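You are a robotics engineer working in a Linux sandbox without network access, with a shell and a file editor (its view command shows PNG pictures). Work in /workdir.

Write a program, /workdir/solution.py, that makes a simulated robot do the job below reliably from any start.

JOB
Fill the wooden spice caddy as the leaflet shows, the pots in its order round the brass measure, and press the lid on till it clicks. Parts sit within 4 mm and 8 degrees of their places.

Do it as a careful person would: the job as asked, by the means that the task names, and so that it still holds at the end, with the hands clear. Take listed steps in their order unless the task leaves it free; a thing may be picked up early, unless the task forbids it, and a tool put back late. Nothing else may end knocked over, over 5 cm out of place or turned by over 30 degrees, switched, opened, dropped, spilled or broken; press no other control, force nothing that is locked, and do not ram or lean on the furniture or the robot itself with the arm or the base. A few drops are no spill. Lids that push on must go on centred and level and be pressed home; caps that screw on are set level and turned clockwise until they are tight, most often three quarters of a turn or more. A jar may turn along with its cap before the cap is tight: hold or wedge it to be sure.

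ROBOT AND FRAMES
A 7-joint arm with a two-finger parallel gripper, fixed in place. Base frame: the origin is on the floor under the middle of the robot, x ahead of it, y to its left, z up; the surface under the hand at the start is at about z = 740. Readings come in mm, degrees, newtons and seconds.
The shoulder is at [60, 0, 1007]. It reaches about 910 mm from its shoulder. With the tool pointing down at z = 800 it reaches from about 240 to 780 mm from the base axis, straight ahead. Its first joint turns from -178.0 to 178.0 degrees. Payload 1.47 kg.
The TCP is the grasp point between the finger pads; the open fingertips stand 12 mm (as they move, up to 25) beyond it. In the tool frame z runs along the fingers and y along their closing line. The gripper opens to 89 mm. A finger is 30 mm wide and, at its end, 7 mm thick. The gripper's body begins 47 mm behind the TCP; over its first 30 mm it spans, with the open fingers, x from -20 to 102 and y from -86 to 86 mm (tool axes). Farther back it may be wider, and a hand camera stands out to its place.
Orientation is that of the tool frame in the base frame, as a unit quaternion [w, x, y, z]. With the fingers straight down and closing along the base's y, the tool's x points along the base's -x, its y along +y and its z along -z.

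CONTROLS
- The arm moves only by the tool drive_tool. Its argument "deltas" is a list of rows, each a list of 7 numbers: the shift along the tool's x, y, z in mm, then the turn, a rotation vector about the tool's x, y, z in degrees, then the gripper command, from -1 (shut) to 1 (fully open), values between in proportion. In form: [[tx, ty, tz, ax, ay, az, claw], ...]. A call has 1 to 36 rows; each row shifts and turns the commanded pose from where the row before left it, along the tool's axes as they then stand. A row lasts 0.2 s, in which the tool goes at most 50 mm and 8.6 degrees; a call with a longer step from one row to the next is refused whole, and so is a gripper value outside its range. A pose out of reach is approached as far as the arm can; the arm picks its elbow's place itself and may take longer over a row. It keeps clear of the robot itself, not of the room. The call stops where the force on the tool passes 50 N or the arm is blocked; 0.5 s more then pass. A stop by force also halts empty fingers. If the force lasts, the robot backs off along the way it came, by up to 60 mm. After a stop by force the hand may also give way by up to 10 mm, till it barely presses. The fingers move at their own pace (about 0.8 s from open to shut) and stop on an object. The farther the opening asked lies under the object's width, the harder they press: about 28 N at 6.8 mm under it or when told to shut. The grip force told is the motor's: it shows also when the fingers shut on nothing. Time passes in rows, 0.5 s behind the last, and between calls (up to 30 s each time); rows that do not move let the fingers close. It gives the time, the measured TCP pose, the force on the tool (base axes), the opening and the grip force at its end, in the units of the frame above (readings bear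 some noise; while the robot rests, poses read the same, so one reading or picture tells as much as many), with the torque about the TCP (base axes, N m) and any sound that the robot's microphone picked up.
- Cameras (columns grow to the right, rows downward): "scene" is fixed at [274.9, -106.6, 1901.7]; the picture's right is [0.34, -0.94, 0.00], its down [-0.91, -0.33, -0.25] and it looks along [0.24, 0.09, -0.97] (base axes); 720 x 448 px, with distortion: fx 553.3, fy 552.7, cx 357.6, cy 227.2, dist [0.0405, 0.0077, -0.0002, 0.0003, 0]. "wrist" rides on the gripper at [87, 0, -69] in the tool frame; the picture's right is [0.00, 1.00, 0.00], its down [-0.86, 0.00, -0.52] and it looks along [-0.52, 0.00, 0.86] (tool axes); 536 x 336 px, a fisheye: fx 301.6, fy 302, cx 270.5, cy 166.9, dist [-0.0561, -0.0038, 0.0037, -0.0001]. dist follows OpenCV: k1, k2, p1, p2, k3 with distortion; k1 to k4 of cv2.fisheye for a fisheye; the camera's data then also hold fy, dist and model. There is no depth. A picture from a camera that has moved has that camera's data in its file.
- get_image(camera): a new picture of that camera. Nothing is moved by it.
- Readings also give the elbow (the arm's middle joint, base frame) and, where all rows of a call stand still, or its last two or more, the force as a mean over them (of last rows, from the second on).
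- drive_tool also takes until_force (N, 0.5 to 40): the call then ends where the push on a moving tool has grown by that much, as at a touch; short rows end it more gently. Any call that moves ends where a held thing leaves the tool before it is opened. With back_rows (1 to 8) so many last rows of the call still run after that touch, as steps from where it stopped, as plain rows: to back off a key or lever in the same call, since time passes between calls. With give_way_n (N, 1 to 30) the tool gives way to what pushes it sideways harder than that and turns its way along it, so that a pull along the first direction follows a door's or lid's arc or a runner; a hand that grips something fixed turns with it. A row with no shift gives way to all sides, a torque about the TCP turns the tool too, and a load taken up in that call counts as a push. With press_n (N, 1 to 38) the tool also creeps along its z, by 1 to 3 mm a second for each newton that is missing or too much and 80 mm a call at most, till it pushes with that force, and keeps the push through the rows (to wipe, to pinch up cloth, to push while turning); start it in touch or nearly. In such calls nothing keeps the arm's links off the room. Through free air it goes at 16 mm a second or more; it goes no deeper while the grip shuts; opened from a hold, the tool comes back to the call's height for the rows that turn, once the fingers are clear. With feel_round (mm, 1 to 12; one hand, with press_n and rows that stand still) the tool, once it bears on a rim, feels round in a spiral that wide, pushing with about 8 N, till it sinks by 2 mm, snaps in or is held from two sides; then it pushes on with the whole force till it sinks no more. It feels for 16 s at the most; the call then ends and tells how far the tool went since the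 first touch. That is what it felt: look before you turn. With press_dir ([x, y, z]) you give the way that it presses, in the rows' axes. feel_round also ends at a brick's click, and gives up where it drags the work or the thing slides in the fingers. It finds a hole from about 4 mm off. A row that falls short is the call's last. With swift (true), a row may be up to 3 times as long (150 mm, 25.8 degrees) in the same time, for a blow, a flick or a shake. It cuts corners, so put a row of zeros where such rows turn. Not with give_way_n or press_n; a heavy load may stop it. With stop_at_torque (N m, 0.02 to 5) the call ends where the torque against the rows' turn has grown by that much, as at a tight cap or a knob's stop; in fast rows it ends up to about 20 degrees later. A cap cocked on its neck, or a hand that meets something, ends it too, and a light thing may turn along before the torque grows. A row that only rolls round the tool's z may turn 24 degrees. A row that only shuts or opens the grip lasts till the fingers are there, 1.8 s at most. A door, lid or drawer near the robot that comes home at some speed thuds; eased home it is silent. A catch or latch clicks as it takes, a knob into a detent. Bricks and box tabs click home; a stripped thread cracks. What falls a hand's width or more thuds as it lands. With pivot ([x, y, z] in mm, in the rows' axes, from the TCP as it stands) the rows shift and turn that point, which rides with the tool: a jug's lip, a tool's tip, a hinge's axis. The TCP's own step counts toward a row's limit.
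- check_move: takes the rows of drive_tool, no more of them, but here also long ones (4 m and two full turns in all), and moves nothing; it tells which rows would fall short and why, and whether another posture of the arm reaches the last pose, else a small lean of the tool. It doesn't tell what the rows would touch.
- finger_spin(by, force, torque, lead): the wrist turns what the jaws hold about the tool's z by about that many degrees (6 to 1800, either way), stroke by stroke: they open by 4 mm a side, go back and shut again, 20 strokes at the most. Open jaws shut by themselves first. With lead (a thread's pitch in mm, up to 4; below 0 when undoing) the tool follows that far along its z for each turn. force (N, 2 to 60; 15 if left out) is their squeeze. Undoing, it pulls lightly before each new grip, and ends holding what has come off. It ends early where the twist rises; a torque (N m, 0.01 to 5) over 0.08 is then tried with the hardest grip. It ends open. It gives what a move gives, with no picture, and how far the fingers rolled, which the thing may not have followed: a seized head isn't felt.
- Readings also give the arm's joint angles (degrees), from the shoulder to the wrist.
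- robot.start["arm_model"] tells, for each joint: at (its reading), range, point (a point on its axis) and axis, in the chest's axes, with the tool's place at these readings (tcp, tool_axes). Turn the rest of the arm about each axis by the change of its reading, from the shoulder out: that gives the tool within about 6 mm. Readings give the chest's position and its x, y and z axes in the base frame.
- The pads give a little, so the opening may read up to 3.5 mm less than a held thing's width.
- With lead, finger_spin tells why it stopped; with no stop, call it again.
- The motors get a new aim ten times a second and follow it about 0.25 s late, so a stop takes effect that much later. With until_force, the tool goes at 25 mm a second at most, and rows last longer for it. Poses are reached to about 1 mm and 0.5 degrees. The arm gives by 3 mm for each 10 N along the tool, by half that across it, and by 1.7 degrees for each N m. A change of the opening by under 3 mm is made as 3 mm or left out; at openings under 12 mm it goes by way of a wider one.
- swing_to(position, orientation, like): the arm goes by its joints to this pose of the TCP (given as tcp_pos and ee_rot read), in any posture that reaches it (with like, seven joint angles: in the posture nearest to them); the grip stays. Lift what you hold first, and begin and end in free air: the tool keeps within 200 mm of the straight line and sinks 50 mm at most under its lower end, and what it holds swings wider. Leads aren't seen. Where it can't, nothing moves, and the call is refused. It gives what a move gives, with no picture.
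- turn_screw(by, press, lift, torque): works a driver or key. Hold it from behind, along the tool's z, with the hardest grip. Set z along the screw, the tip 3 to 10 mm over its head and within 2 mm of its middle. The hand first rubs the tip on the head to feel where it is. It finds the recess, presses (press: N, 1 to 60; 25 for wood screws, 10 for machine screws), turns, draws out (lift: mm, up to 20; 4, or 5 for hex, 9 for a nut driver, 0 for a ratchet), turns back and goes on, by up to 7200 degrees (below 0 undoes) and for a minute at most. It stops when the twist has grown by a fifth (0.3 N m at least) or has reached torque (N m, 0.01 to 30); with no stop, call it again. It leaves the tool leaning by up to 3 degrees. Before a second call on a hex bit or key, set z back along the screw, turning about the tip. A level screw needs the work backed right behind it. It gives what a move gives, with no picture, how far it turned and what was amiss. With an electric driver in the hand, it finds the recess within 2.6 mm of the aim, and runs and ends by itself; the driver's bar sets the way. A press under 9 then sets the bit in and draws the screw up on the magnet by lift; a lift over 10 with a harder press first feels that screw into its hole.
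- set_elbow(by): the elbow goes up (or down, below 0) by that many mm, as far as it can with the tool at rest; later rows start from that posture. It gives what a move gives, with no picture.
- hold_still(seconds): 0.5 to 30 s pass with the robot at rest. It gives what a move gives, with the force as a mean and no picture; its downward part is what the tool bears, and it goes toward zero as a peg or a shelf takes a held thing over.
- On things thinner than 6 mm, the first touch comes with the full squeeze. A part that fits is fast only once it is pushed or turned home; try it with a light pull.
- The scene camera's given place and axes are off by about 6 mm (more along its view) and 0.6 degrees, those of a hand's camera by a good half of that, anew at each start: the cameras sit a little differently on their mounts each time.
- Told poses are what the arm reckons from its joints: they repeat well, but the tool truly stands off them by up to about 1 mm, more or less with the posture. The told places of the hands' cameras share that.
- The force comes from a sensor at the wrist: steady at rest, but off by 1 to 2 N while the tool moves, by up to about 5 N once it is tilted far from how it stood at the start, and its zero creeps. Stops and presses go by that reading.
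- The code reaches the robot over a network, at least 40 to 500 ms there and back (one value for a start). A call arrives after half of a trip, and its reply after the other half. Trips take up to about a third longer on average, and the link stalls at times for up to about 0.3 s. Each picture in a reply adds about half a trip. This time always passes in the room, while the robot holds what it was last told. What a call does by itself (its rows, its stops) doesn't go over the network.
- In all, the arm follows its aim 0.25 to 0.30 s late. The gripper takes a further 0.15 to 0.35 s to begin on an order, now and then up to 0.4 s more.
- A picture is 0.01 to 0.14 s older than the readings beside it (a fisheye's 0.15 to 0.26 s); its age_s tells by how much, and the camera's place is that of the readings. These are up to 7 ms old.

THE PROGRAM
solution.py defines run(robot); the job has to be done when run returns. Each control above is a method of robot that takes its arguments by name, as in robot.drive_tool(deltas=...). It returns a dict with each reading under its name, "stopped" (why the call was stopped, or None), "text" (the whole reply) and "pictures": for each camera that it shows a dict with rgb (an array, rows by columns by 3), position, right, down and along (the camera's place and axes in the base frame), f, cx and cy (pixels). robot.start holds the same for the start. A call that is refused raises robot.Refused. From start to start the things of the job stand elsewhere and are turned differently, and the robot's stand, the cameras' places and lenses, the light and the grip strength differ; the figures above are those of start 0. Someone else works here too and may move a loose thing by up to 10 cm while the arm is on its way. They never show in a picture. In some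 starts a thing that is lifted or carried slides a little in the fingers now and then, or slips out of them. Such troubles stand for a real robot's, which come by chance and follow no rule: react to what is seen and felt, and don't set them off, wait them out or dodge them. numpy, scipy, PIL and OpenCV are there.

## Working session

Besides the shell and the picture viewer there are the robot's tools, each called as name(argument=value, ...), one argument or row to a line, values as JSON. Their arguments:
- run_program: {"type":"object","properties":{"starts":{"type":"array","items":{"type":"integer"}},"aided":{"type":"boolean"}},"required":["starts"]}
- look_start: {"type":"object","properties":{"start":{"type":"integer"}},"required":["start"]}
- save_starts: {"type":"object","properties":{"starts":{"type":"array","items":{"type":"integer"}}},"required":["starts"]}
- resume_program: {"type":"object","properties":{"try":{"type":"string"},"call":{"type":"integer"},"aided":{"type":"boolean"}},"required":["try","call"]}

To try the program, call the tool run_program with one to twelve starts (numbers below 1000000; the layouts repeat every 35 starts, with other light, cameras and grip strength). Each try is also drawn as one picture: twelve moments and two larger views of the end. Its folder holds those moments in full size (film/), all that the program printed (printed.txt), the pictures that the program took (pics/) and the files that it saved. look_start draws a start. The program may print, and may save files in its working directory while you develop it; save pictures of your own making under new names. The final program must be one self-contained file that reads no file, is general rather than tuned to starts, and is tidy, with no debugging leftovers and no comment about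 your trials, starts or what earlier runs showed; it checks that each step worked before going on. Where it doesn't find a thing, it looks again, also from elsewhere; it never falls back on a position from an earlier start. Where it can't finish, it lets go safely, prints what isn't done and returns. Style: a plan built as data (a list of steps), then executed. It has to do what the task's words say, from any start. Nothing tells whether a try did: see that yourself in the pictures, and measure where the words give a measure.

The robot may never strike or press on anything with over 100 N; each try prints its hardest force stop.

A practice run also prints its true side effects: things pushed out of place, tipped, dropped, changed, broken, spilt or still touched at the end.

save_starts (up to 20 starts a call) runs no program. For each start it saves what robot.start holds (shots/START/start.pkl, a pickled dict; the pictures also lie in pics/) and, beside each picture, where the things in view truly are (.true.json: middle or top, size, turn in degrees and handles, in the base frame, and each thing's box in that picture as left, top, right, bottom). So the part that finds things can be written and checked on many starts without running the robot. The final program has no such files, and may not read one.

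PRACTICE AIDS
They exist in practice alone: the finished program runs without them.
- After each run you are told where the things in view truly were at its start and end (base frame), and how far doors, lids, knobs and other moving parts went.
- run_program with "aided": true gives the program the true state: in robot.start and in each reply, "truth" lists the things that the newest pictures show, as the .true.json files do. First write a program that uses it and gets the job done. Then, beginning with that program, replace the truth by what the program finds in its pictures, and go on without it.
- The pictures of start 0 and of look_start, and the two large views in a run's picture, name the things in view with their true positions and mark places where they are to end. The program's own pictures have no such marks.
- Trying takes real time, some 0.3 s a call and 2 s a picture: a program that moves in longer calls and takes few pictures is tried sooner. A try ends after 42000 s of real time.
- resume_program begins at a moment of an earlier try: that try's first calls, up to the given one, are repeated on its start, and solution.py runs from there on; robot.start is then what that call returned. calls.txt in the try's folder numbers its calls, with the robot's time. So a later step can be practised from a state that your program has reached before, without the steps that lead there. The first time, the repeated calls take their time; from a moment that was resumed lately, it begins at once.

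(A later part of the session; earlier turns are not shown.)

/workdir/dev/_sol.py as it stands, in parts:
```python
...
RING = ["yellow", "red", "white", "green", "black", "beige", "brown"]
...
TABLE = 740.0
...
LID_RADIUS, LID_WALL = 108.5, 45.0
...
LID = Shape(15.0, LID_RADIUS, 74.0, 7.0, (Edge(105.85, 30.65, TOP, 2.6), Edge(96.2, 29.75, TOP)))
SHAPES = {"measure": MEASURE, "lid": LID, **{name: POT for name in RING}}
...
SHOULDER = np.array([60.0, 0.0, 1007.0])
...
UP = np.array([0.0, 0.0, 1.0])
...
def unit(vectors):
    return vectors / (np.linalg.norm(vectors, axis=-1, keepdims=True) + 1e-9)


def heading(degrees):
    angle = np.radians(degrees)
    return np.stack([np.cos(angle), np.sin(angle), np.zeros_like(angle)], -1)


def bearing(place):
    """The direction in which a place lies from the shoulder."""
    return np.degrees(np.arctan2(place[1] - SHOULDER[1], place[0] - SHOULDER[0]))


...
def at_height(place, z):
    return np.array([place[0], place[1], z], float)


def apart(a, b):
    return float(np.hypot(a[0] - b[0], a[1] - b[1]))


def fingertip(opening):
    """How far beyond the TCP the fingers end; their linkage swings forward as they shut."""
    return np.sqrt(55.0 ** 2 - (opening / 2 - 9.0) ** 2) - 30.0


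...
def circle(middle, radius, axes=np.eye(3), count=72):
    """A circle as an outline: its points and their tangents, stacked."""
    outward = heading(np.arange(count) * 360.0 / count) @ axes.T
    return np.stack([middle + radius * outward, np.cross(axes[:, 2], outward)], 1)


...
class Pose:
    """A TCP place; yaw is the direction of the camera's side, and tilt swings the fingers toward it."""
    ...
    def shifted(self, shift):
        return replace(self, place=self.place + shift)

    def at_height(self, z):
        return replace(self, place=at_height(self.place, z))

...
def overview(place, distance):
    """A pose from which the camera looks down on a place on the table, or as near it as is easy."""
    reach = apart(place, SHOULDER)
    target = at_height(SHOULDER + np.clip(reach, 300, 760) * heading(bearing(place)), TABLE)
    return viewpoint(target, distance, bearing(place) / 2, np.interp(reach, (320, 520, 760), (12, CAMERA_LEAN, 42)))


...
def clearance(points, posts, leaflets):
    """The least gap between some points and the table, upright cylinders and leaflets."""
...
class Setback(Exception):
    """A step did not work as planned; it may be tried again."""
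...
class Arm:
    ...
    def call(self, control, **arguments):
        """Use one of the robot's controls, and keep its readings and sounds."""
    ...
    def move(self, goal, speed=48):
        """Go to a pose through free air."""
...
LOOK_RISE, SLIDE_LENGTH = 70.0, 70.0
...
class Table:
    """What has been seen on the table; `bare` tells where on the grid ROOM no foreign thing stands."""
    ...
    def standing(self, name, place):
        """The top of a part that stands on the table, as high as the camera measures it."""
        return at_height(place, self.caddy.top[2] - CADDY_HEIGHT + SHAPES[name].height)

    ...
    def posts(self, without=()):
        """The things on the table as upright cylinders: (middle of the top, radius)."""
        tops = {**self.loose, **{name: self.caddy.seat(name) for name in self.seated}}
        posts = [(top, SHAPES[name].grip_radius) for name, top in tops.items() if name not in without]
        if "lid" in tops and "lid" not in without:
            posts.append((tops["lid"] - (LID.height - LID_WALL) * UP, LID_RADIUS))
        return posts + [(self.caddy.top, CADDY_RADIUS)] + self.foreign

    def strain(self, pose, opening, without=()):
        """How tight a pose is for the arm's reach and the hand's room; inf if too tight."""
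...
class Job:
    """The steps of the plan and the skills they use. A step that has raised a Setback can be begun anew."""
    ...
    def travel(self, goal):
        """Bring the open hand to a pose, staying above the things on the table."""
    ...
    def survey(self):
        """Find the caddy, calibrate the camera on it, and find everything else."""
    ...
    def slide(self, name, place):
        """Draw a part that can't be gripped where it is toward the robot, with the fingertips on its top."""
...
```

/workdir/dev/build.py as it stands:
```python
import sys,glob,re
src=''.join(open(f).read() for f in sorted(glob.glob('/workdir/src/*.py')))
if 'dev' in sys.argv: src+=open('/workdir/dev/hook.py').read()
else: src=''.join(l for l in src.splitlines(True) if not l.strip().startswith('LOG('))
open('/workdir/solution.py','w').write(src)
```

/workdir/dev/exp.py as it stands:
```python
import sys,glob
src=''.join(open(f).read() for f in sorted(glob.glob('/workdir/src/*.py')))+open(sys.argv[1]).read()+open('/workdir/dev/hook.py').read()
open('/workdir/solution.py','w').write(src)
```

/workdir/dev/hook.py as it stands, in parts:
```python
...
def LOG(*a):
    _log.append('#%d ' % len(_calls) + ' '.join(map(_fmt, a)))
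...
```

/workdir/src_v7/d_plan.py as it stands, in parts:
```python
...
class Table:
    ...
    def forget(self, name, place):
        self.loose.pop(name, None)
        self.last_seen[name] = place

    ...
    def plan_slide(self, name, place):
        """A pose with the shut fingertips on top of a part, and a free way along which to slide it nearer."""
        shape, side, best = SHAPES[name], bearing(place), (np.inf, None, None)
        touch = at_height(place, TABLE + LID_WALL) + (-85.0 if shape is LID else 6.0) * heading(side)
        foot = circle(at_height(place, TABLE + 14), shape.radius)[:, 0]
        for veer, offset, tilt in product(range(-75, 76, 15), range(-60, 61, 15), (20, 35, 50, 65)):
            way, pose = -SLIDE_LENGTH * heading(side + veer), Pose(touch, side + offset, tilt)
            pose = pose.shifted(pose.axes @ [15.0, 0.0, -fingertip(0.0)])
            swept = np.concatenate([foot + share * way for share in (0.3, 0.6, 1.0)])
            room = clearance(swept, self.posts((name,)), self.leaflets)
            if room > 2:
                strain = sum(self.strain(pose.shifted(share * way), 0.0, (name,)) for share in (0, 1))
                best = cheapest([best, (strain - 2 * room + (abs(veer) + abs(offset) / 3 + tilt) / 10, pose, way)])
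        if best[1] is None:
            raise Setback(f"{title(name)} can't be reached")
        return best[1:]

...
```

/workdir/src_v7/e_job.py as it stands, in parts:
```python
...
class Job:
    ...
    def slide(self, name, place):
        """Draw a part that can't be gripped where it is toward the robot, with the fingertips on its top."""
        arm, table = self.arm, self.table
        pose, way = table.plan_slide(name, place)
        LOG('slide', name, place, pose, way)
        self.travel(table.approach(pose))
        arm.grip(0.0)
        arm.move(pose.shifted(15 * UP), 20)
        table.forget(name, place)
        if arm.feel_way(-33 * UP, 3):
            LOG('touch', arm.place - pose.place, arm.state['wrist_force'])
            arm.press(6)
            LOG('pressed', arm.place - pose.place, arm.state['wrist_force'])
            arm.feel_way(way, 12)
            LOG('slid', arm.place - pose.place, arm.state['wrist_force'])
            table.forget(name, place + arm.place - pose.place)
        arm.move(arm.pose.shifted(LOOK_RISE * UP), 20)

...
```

View /workdir/runs/032_start2119/film.png

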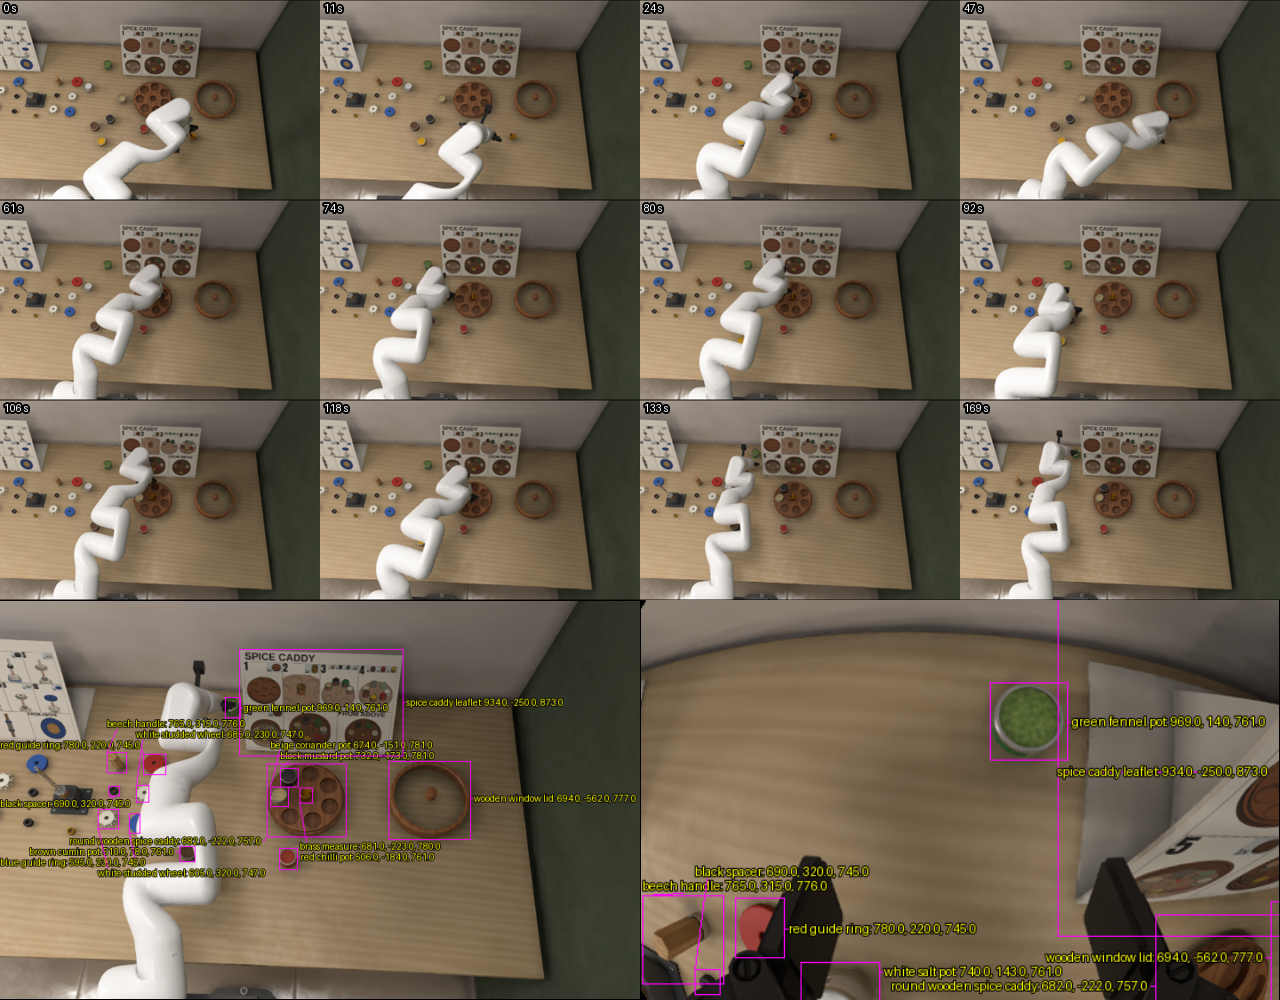

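```bash
cd /workdir; cat > dev/x13.py <<'E'


OFF=[0]
def plan_slide(self, name, place):
    side = bearing(place); way = -SLIDE_LENGTH * heading(side)
    pose = Pose(at_height(place, TABLE + LID_WALL) + OFF[0] * heading(side), side - 15, 65)
    pose = pose.shifted(pose.axes @ [15.0, 0.0, -fingertip(0.0)])
    foot = circle(at_height(place, TABLE + 14), 23)[:, 0]
    if self.strain(pose, 0.0, (name,)) + self.strain(pose.shifted(way), 0.0, (name,)) == np.inf or clearance(np.concatenate([foot + s * way for s in (.3, .6, 1)]), self.posts((name,)), self.leaflets) < 2: raise Setback('no room')
    return pose, way
Table.plan_slide = plan_slide
def run(robot):
    job=Job(robot); job.survey(); t=job.table; arm=job.arm
    def truth(name):
        for cam in('wrist','scene'):
            T=[x for x in arm.call("get_image", camera=cam).get('truth', []) if name in x['name'].split()[:1] + x['name'].split()[-1:]]
            if T: return np.array(T[0]['centre']),T[0]['tilt'],T[0]['yaw']
    offs=[-15,-10,-18,-13]
    for name in sorted(RING,key=lambda n:-apart(t.loose[n],SHOULDER))[:3]:
      for k in range(2):
        if not offs: return
        OFF[0]=offs[0]; p=t.loose[name]
        try:
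            job.slide(name,p); offs.pop(0); job.travel(overview(p,330)); r=truth(name)
            LOG('RESULT',name,OFF[0],apart(p,SHOULDER),r[0]-p,r[1]); t.loose[name]=t.standing(name,r[0])
            if r[1]>10: break
        except Setback as e: LOG('SETBACK',e); t.loose[name]=p; break
E
python3 dev/exp.py dev/x13.py
```

```text
(no output)
```

run_program(
  starts=[19,22,20],
  aided=true,
)

```text
start 19: the program ran to its end; ended at 175 s after 70 calls; force stops 0; side effects: none; picture: runs/033_start19/film.png
truly, at the start (base frame, mm): round wooden spice caddy middle [682.0, -222.0, 757.0], turned -175.0 degrees; yellow turmeric pot middle [430.0, 30.0, 761.0], turned 0.0 degrees; red chilli pot middle [506.0, -183.0, 761.0], turned -108.0 degrees; white salt pot middle [740.0, 143.0, 761.0], turned 52.0 degrees; green fennel pot middle [888.0, 52.0, 761.0], turned 53.0 degrees; black mustard pot middle [553.0, 1.0, 761.0], turned 95.0 degrees; beige coriander pot middle [675.0, -53.0, 761.0], turned -4.0 degrees; brown cumin pot middle [510.0, 78.0, 761.0], turned -63.0 degrees; brass measure middle [475.0, -439.0, 760.0], turned -132.0 degrees; wooden window lid middle [694.0, -562.0, 777.0], turned 8.0 degrees; blue guide ring middle [595.0, 230.0, 745.0], turned -134.0 degrees; white studded wheel middle [605.0, 320.0, 747.0], turned 107.0 degrees; docker axle middle [655.0, 430.0, 848.0], turned -90.0 degrees; white studded wheel middle [685.0, 230.0, 747.0], turned 141.0 degrees; black spacer middle [690.0, 320.0, 745.0], turned 158.0 degrees; beech handle middle [765.0, 315.0, 776.0], turned 90.0 degrees
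truly, at the end (base frame, mm): round wooden spice caddy middle [682.0, -222.0, 757.0], turned -175.0 degrees; red chilli pot middle [506.0, -183.0, 761.0], turned -108.0 degrees; white salt pot middle [764.0, 138.0, 761.0], turned 44.0 degrees; green fennel pot middle [856.0, 53.0, 762.0], turned 91.0 degrees; black mustard pot middle [553.0, 1.0, 761.0], turned 95.0 degrees; beige coriander pot middle [691.0, -62.0, 761.0], turned -17.0 degrees; brown cumin pot middle [510.0, 78.0, 761.0], turned -63.0 degrees; brass measure middle [475.0, -439.0, 760.0], turned -132.0 degrees; wooden window lid middle [694.0, -562.0, 777.0], turned 8.0 degrees; blue guide ring middle [595.0, 230.0, 745.0], turned -134.0 degrees; white studded wheel middle [685.0, 230.0, 747.0], turned 141.0 degrees; red guide ring middle [780.0, 220.0, 745.0], turned 90.0 degrees; spice caddy leaflet middle [934.0, -250.0, 873.0], turned -90.0 degrees; white studded wheel middle [605.0, 320.0, 747.0], turned 107.0 degrees; black spacer middle [690.0, 320.0, 745.0], turned 158.0 degrees; beech handle middle [765.0, 315.0, 776.0], turned 90.0 degrees

start 22: the program ran to its end; ended at 127 s after 60 calls; force stops 0; side effects: none; picture: runs/033_start22/film.png
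truly, at the start (base frame, mm): round wooden spice caddy middle [693.0, -97.0, 757.0], turned -90.0 degrees; yellow turmeric pot middle [780.0, 180.0, 761.0], turned 24.0 degrees; red chilli pot middle [544.0, 88.0, 761.0], turned 79.0 degrees; white salt pot middle [589.0, 194.0, 761.0], turned -75.0 degrees; green fennel pot middle [908.0, 132.0, 761.0], turned 180.0 degrees; black mustard pot middle [678.0, 111.0, 761.0], turned 36.0 degrees; beige coriander pot middle [394.0, -9.0, 761.0], turned -62.0 degrees; brown cumin pot middle [683.0, 259.0, 761.0], turned 150.0 degrees; brass measure middle [515.0, 10.0, 760.0], turned 3.0 degrees; wooden window lid middle [624.0, -422.0, 777.0], turned -147.0 degrees
truly, at the end (base frame, mm): round wooden spice caddy middle [693.0, -97.0, 757.0], turned -90.0 degrees; yellow turmeric pot middle [790.0, 183.0, 761.0], turned 25.0 degrees; red chilli pot middle [544.0, 88.0, 761.0], turned 79.0 degrees; white salt pot middle [589.0, 194.0, 761.0], turned -75.0 degrees; green fennel pot middle [925.0, 132.0, 761.0], turned 177.0 degrees; black mustard pot middle [678.0, 111.0, 761.0], turned 36.0 degrees; beige coriander pot middle [394.0, -9.0, 761.0], turned -62.0 degrees; brown cumin pot middle [683.0, 259.0, 761.0], turned 150.0 degrees; brass measure middle [515.0, 10.0, 760.0], turned 3.0 degrees; wooden window lid middle [624.0, -422.0, 777.0], turned -147.0 degrees; white studded wheel middle [685.0, 380.0, 747.0], turned 141.0 degrees; red guide ring middle [780.0, 370.0, 745.0], turned 90.0 degrees; blue guide ring middle [595.0, 380.0, 745.0], turned -134.0 degrees; beech handle middle [765.0, 465.0, 776.0], turned 90.0 degrees; black spacer middle [690.0, 470.0, 745.0], turned 158.0 degrees; white studded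 wheel middle [605.0, 470.0, 747.0], turned 107.0 degrees

start 20: the program ran to its end; ended at 139 s after 66 calls; force stops 0; side effects: none; picture: runs/033_start20/film.png
truly, at the start (base frame, mm): round wooden spice caddy middle [687.0, -45.0, 757.0], turned -95.0 degrees; yellow turmeric pot middle [656.0, 149.0, 761.0], turned -69.0 degrees; red chilli pot middle [488.0, 53.0, 761.0], turned -144.0 degrees; white salt pot middle [713.0, 317.0, 761.0], turned -31.0 degrees; green fennel pot middle [743.0, 165.0, 761.0], turned -90.0 degrees; black mustard pot middle [470.0, 259.0, 761.0], turned 103.0 degrees; beige coriander pot middle [559.0, 208.0, 761.0], turned 109.0 degrees; brown cumin pot middle [900.0, 217.0, 761.0], turned 88.0 degrees; brass measure middle [480.0, -181.0, 760.0], turned 151.0 degrees; wooden window lid middle [667.0, -356.0, 777.0], turned -66.0 degrees
truly, at the end (base frame, mm): round wooden spice caddy middle [687.0, -45.0, 757.0], turned -95.0 degrees; yellow turmeric pot middle [656.0, 149.0, 761.0], turned -69.0 degrees; white salt pot middle [735.0, 326.0, 761.0], turned -17.0 degrees; green fennel pot middle [743.0, 165.0, 761.0], turned -90.0 degrees; black mustard pot middle [470.0, 259.0, 761.0], turned 103.0 degrees; beige coriander pot middle [559.0, 208.0, 761.0], turned 109.0 degrees; brown cumin pot middle [930.0, 231.0, 761.0], turned 107.0 degrees; brass measure middle [480.0, -181.0, 760.0], turned 151.0 degrees; wooden window lid middle [667.0, -356.0, 777.0], turned -66.0 degrees; white studded wheel middle [685.0, 430.0, 747.0], turned 141.0 degrees; blue guide ring middle [595.0, 430.0, 745.0], turned -134.0 degrees; red guide ring middle [780.0, 420.0, 745.0], turned 90.0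 degrees; beech handle middle [765.0, 515.0, 776.0], turned 90.0 degrees; white studded wheel middle [605.0, 520.0, 747.0], turned 107.0 degrees; black spacer middle [690.0, 520.0, 745.0], turned 158.0 degrees; docker axle middle [655.0, 630.0, 848.0], turned -90.0 degrees
```

```bash
cd /workdir; for d in runs/033_*; do echo "== $d"; grep -E "RESULT|SETBACK|STOP|slid |pressed|CRASH" $d/log.txt | cut -c1-130; done
```

```text
== runs/033_start19
#23 pressed [ 0.9  -0.13 -3.15] (-0.80 -1.00 6.30)
#24 slid [-71.2   -5.53  -8.35] (1.80 -0.60 -0.50)
#31 RESULT green -15 831.50 [-34.     3.   -19.46] 88
#36 pressed [ 1.11 -0.33 -3.15] (0.00 -0.60 6.40)
#37 slid [-68.89 -15.53  -5.95] (2.10 -0.70 -0.20)
#44 RESULT white -10 694.67 [ 10.     0.   -20.46] 0
#49 pressed [ 0.55 -0.49 -3.35] (1.00 -0.60 6.50)
#50 slid [-69.55 -12.69  -7.15] (2.10 -0.50 -0.20)
#57 RESULT white -18 704.46 [ 14.    -4.   -20.46] 0
#62 pressed [ 0.47 -0.2  -2.95] (-0.60 -0.20 6.30)
#63 slid [-70.83   5.6   -6.45] (1.90 -1.20 -0.70)
#70 RESULT beige -13 618.19 [ 15.   -10.   -20.46] 0
== runs/033_start20
#23 pressed [ 0.57 -0.02 -3.55] (1.20 -2.50 5.50)
#24 slid [-68.83 -18.82  -7.85] (1.50 -2.30 1.10)
#29 RESULT brown -15 867.33 [ 11.     3.   -20.77] 0
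#34 pressed [ 0.13  0.04 -3.15] (0.00 -3.20 6.00)
#35 slid [-68.87 -18.66  -6.45] (1.40 -2.30 1.10)
#40 RESULT brown -10 878.73 [ 19.    12.   -20.77] 0
#45 pressed [ 0.38  0.76 -3.25] (1.90 -2.90 5.00)
#46 slid [-64.12 -31.14  -6.35] (1.60 -2.60 1.40)
#51 RESULT white -18 726.34 [  9.     8.   -20.77] 0
#58 pressed [ 0.44  0.01 -3.25] (-0.40 -3.10 5.90)
#59 slid [-63.66 -32.19  -6.15] (1.40 -2.30 1.10)
#66 RESULT white -13 737.93 [ 12.     2.   -20.77] 0
== runs/033_start22
#23 pressed [ 0.28  0.03 -3.05] (-1.00 -1.40 5.80)
#24 slid [-70.52 -11.87  -5.15] (-0.40 -1.60 3.30)
#29 RESULT green -15 858.21 [ 10.     0.   -21.06] 0
#34 pressed [ 0.64  0.02 -3.05] (-1.20 -2.20 6.20)
#35 slid [-70.46 -11.38  -4.05] (-0.50 -1.70 3.20)
#40 RESULT green -10 868.09 [  7.     0.   -21.06] 0
#45 pressed [ 0.71  0.08 -2.85] (-0.40 -1.40 5.70)
#46 slid [-68.79 -17.82  -4.35] (-0.40 -1.60 2.90)
#50 RESULT yellow -18 744.10 [  3.     1.   -21.06] 0
#55 pressed [ 0.06 -0.12 -2.75] (-0.20 -1.50 5.70)
#56 slid [-69.44 -18.42  -3.75] (-0.20 -1.50 3.00)
#60 RESULT yellow -13 747.25 [  5.     2.   -21.06] 0
```

```bash
cd /workdir; python3 - <<'E'
def sub(f,a,b):
    s=open(f).read(); assert s.count(a)==1,(f,a,s.count(a)); open(f,'w').write(s.replace(a,b))
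P='src/d_plan.py'; J='src/e_job.py'
sub(P,'''        """A pose with the shut fingertips on top of a part, and a free way along which to slide it nearer."""
        shape, side, best = SHAPES[name], bearing(place), (np.inf, None, None)
        touch = at_height(place, TABLE + LID_WALL) + (-85.0 if shape is LID else 6.0) * heading(side)
''','''        """A pose with the shut fingertips on top of a part, and a free way along which to slide it nearer.

        A narrow part is touched just behind its middle, so that it does not tip.
        """
        shape, side, best = SHAPES[name], bearing(place), (np.inf, None, None)
''')
sub(P,'''            way, pose = -SLIDE_LENGTH * heading(side + veer), Pose(touch, side + offset, tilt)
''','''            way = -SLIDE_LENGTH * heading(side + veer)
            touch = at_height(place, TABLE + LID_WALL) + (85.0 if shape is LID else -6.0) * unit(way)
            pose = Pose(touch, side + offset, tilt)
''')
sub(J,'''        arm, table = self.arm, self.table
        pose, way = table.plan_slide(name, place)
''','''        arm, table = self.arm, self.table
        table.forget(name, place)
        pose, way = table.plan_slide(name, place)
''')
sub(J,'''        arm.move(pose.shifted(15 * UP), 20)
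        table.forget(name, place)
''','''        arm.move(pose.shifted(15 * UP), 20)
''')
E
cd dev; python3 t35.py 12; cd ..; python3 dev/exp.py dev/x11.py
```

```text
34
420 fail 0
3 1 white [895. 307.] 890 172 55 True SLIDE(white t65 v0) white(30,0)
16 9 yellow [821. 170.] 780 15 65 True SLIDE(yellow t50 v-30)
32 10 green [878. 331.] 882 48 102 True SLIDE(green t65 v0) green(55,-50) >
```

run_program(
  starts=[16,17,19],
  aided=true,
)

```text
start 16: the program ran to its end; ended at 630 s after 298 calls; force stops 0; side effects: none; picture: runs/034_start16/film.png
truly, at the start (base frame, mm): round wooden spice caddy middle [374.0, -2.0, 757.0], turned 93.0 degrees; yellow turmeric pot middle [866.0, 184.0, 761.0], turned 60.0 degrees; red chilli pot middle [704.0, 35.0, 761.0], turned -92.0 degrees; white salt pot middle [772.0, 225.0, 761.0], turned -91.0 degrees; green fennel pot middle [588.0, 233.0, 761.0], turned -170.0 degrees; black mustard pot middle [502.0, 183.0, 761.0], turned -108.0 degrees; beige coriander pot middle [630.0, 41.0, 761.0], turned 42.0 degrees; brown cumin pot middle [645.0, -77.0, 761.0], turned -62.0 degrees; brass measure middle [529.0, -51.0, 760.0], turned 177.0 degrees; wooden window lid middle [527.0, -311.0, 777.0], turned -54.0 degrees; blue guide ring middle [545.0, 430.0, 745.0], turned -134.0 degrees; white studded wheel middle [635.0, 430.0, 747.0], turned 141.0 degrees; white studded wheel middle [555.0, 520.0, 747.0], turned 107.0 degrees; red guide ring middle [730.0, 420.0, 745.0], turned 90.0 degrees; black spacer middle [640.0, 520.0, 745.0], turned 158.0 degrees; beech handle middle [715.0, 515.0, 776.0], turned 90.0 degrees
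truly, at the end (base frame, mm): round wooden spice caddy middle [374.0, -2.0, 757.0], turned 93.0 degrees; yellow turmeric pot middle [309.0, 25.0, 781.0], turned 141.0 degrees; red chilli pot middle [311.0, -37.0, 781.0], turned -114.0 degrees; white salt pot middle [362.0, -73.0, 781.0], turned -123.0 degrees; green fennel pot middle [423.0, -57.0, 781.0], turned -167.0 degrees; black mustard pot middle [446.0, 1.0, 781.0], turned -151.0 degrees; beige coriander pot middle [416.0, 56.0, 781.0], turned 47.0 degrees; brown cumin pot middle [355.0, 66.0, 781.0], turned -42.0 degrees; brass measure middle [375.0, -2.0, 780.0], turned -27.0 degrees; wooden window lid middle [374.0, -2.0, 804.0], turned -22.0 degrees
seat the red pot: dropped on purpose
The caddy is filled and its lid has clicked home.

start 17: the program ran to its end; ended at 486 s after 254 calls; force stops 0; side effects: none; picture: runs/034_start17/film.png
truly, at the start (base frame, mm): round wooden spice caddy middle [620.0, 58.0, 757.0], turned -89.0 degrees; yellow turmeric pot middle [386.0, 40.0, 761.0], turned 159.0 degrees; red chilli pot middle [479.0, 298.0, 761.0], turned 89.0 degrees; white salt pot middle [833.0, 316.0, 761.0], turned -50.0 degrees; green fennel pot middle [701.0, 245.0, 761.0], turned -60.0 degrees; black mustard pot middle [599.0, 232.0, 761.0], turned -100.0 degrees; beige coriander pot middle [398.0, 199.0, 761.0], turned -138.0 degrees; brown cumin pot middle [642.0, 318.0, 761.0], turned -94.0 degrees; brass measure middle [505.0, -124.0, 760.0], turned 108.0 degrees; wooden window lid middle [659.0, -230.0, 777.0], turned 91.0 degrees; blue guide ring middle [545.0, 480.0, 745.0], turned -134.0 degrees
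truly, at the end (base frame, mm): round wooden spice caddy middle [620.0, 58.0, 757.0], turned -89.0 degrees; yellow turmeric pot middle [547.0, 57.0, 781.0], turned -131.0 degrees; red chilli pot middle [575.0, 2.0, 781.0], turned 53.0 degrees; white salt pot middle [635.0, -12.0, 781.0], turned -74.0 degrees; green fennel pot middle [684.0, 28.0, 781.0], turned -128.0 degrees; black mustard pot middle [683.0, 91.0, 781.0], turned -120.0 degrees; beige coriander pot middle [634.0, 129.0, 781.0], turned -156.0 degrees; brown cumin pot middle [573.0, 114.0, 781.0], turned -93.0 degrees; brass measure middle [619.0, 58.0, 780.0], turned 129.0 degrees; wooden window lid middle [620.0, 58.0, 804.0], turned 118.0 degrees; spice caddy leaflet middle [884.0, 0.0, 873.0], turned -90.0 degrees
seat the measure: the measure stands differently than planned for
seat the brown pot: dropped on purpose
The caddy is filled and its lid has clicked home.

start 19: the program ran to its end; ended at 771 s after 344 calls; force stops 0; side effects: none; picture: runs/034_start19/film.png
truly, at the start (base frame, mm): round wooden spice caddy middle [682.0, -222.0, 757.0], turned -175.0 degrees; yellow turmeric pot middle [430.0, 30.0, 761.0], turned 0.0 degrees; red chilli pot middle [506.0, -183.0, 761.0], turned -108.0 degrees; white salt pot middle [740.0, 143.0, 761.0], turned 52.0 degrees; green fennel pot middle [888.0, 52.0, 761.0], turned 53.0 degrees; black mustard pot middle [553.0, 1.0, 761.0], turned 95.0 degrees; beige coriander pot middle [675.0, -53.0, 761.0], turned -4.0 degrees; brown cumin pot middle [510.0, 78.0, 761.0], turned -63.0 degrees; brass measure middle [475.0, -439.0, 760.0], turned -132.0 degrees; wooden window lid middle [694.0, -562.0, 777.0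], turned 8.0 degrees; blue guide ring middle [595.0, 230.0, 745.0], turned -134.0 degrees; white studded wheel middle [605.0, 320.0, 747.0], turned 107.0 degrees; docker axle middle [655.0, 430.0, 848.0], turned -90.0 degrees; white studded wheel middle [685.0, 230.0, 747.0], turned 141.0 degrees; black spacer middle [690.0, 320.0, 745.0], turned 158.0 degrees; beech handle middle [765.0, 315.0, 776.0], turned 90.0 degrees
truly, at the end (base frame, mm): round wooden spice caddy middle [682.0, -222.0, 757.0], turned -175.0 degrees; yellow turmeric pot middle [615.0, -244.0, 781.0], turned 16.0 degrees; red chilli pot middle [658.0, -289.0, 781.0], turned -108.0 degrees; white salt pot middle [719.0, -283.0, 781.0], turned 58.0 degrees; green fennel pot middle [754.0, -231.0, 781.0], turned 13.0 degrees; black mustard pot middle [735.0, -171.0, 781.0], turned 81.0 degrees; beige coriander pot middle [676.0, -149.0, 781.0], turned -9.0 degrees; brown cumin pot middle [622.0, -182.0, 781.0], turned -81.0 degrees; brass measure middle [682.0, -222.0, 780.0], turned -94.0 degrees; wooden window lid middle [682.0, -222.0, 804.0], turned 30.0 degrees; spice caddy leaflet middle [934.0, -250.0, 873.0], turned -90.0 degrees
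seat the beige pot: dropped on purpose
seat the yellow pot: a move was stopped in row 7: the held thing left the tool
seat the yellow pot: the fingers met something on the way to the yellow pot
seat the yellow pot: a move was stopped in row 22: the held thing left the tool
The caddy is filled and its lid has clicked home.
```

```bash
cd /workdir; for d in runs/034_*; do echo "== $d"; grep -E " slide |found|SETBACK|STOP|CRASH" $d/log.txt | cut -c1-130; done
```

```text
== runs/034_start16
#18 slide measure [528.   -52.   780.05] ([537.32 -47.81 812.93] -6.34 20) [-41.48 -56.39  -0.  ]
#35 found measure ([ 493.32 -100.92  756.  ] 252 90) 0.59
#57 found measure ([ 508.86 -130.57  756.  ] 42 90) 0.74
#78 found measure ([ 515.43 -125.43  760.  ] 0 0) 0.98
#189 SETBACK seat the red pot dropped on purpose
#202 found red ([729.07  60.93 761.  ] 0 0) 0.73
#219 slide yellow [866.   184.   782.01] ([863.45 186.41 812.08] -17.14 50) [-69.95   2.61  -0.  ]
#238 found yellow ([795.85 188.45 761.  ] 0 0) 0.71
#256 slide lid [ 528.   -310.    814.05] ([ 461.97 -266.26  812.93] -33.52 20) [-58.36  38.66  -0.  ]
#273 found lid ([ 481.76 -280.63  777.15] -63.29 0.35) 0.74
== runs/034_start17
#18 slide measure [ 504.   -122.    779.76] ([ 515.38 -125.13  812.93] -15.36 20) [-67.5   18.55  -0.  ]
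#35 found measure ([ 451.35 -107.4   760.  ] 0 0) 1.01
#37 SETBACK seat the measure the measure stands differently than planned for
#103 slide white [830.   318.   781.76] ([827.28 316.88 812.08] 22.44 50) [-64.7  -26.72  -0.  ]
#120 found white ([765.1  290.09 761.  ] 0 0) 0.66
#147 SETBACK seat the brown pot dropped on purpose
#162 found brown ([685.53 337.2  761.  ] 0 0) 0.79
#212 slide lid [ 656.   -226.    813.76] ([ 581.94 -197.92  812.93] -20.77 20) [-65.45  24.82  -0.  ]
#229 found lid ([ 602.93 -206.46  776.96] -0.09 0.10) 0.78
== runs/034_start19
#18 slide measure [ 476.   -438.    779.51] ([ 484.13 -446.55  812.93] -46.48 20) [-48.21  50.76  -0.  ]
#37 found measure ([ 439.62 -398.55  760.  ] 0 0) 1.00
#64 SETBACK seat the beige pot dropped on purpose
#75 found beige ([722.74 -57.53 761.  ] 0 0) 0.76
#107 slide green [890.    50.   781.51] ([894.37  50.26 813.48] 3.45 35) [-69.87  -4.21  -0.  ]
#124 found green ([818.23  46.91 761.  ] 0 0) 0.83
#198 STOP stopped in row 7: the held thing left the tool; the commanded pose is now the measured one
#198 SETBACK seat the yellow pot a move was stopped in row 7: the held thing left the tool
#208 found yellow ([416.57 -26.57 763.  ] 252 90) 0.59
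#208 slide yellow [416.57 -26.57 763.  ] ([428.34 -27.45 812.93] -4.26 20) [-69.81   5.2   -0.  ]
#225 found yellow ([388.57 -29.43 763.  ] 252 90) 0.61
#229 SETBACK seat the yellow pot the fingers met something on the way to the yellow pot
#239 found yellow ([424.   -83.14 763.  ] 264 90) 0.59
#247 STOP stopped in row 22: the held thing left the tool; the commanded pose is now the measured one
#247 SETBACK seat the yellow pot a move was stopped in row 22: the held thing left the tool
#257 found yellow ([486.57 -88.57 763.  ] 354 90) 0.60
#280 found yellow ([487.14 -89.43 761.  ] 0 0) 0.69
#298 slide lid [ 694.   -560.    813.51] ([ 634.64 -507.57  812.93] -41.45 20) [-52.46  46.34  -0.  ]
#319 found lid ([ 650.55 -525.16  777.02] -3.45 0.08) 0.85
```

```bash
cd /workdir; python3 dev/build.py; cp -r src src_v8; cp solution.py solution_v8.py; md5sum solution.py; awk 'length>120' solution.py | wc -l; grep -c "LOG" solution.py; python3 -c "import solution; print(len(solution.PLAN))"; mv dev/ends.txt dev/ends_v7.txt
```

```text
452d9ba6f1b4ef01a816de36d11fb8a3  solution.py
0
0
12
```

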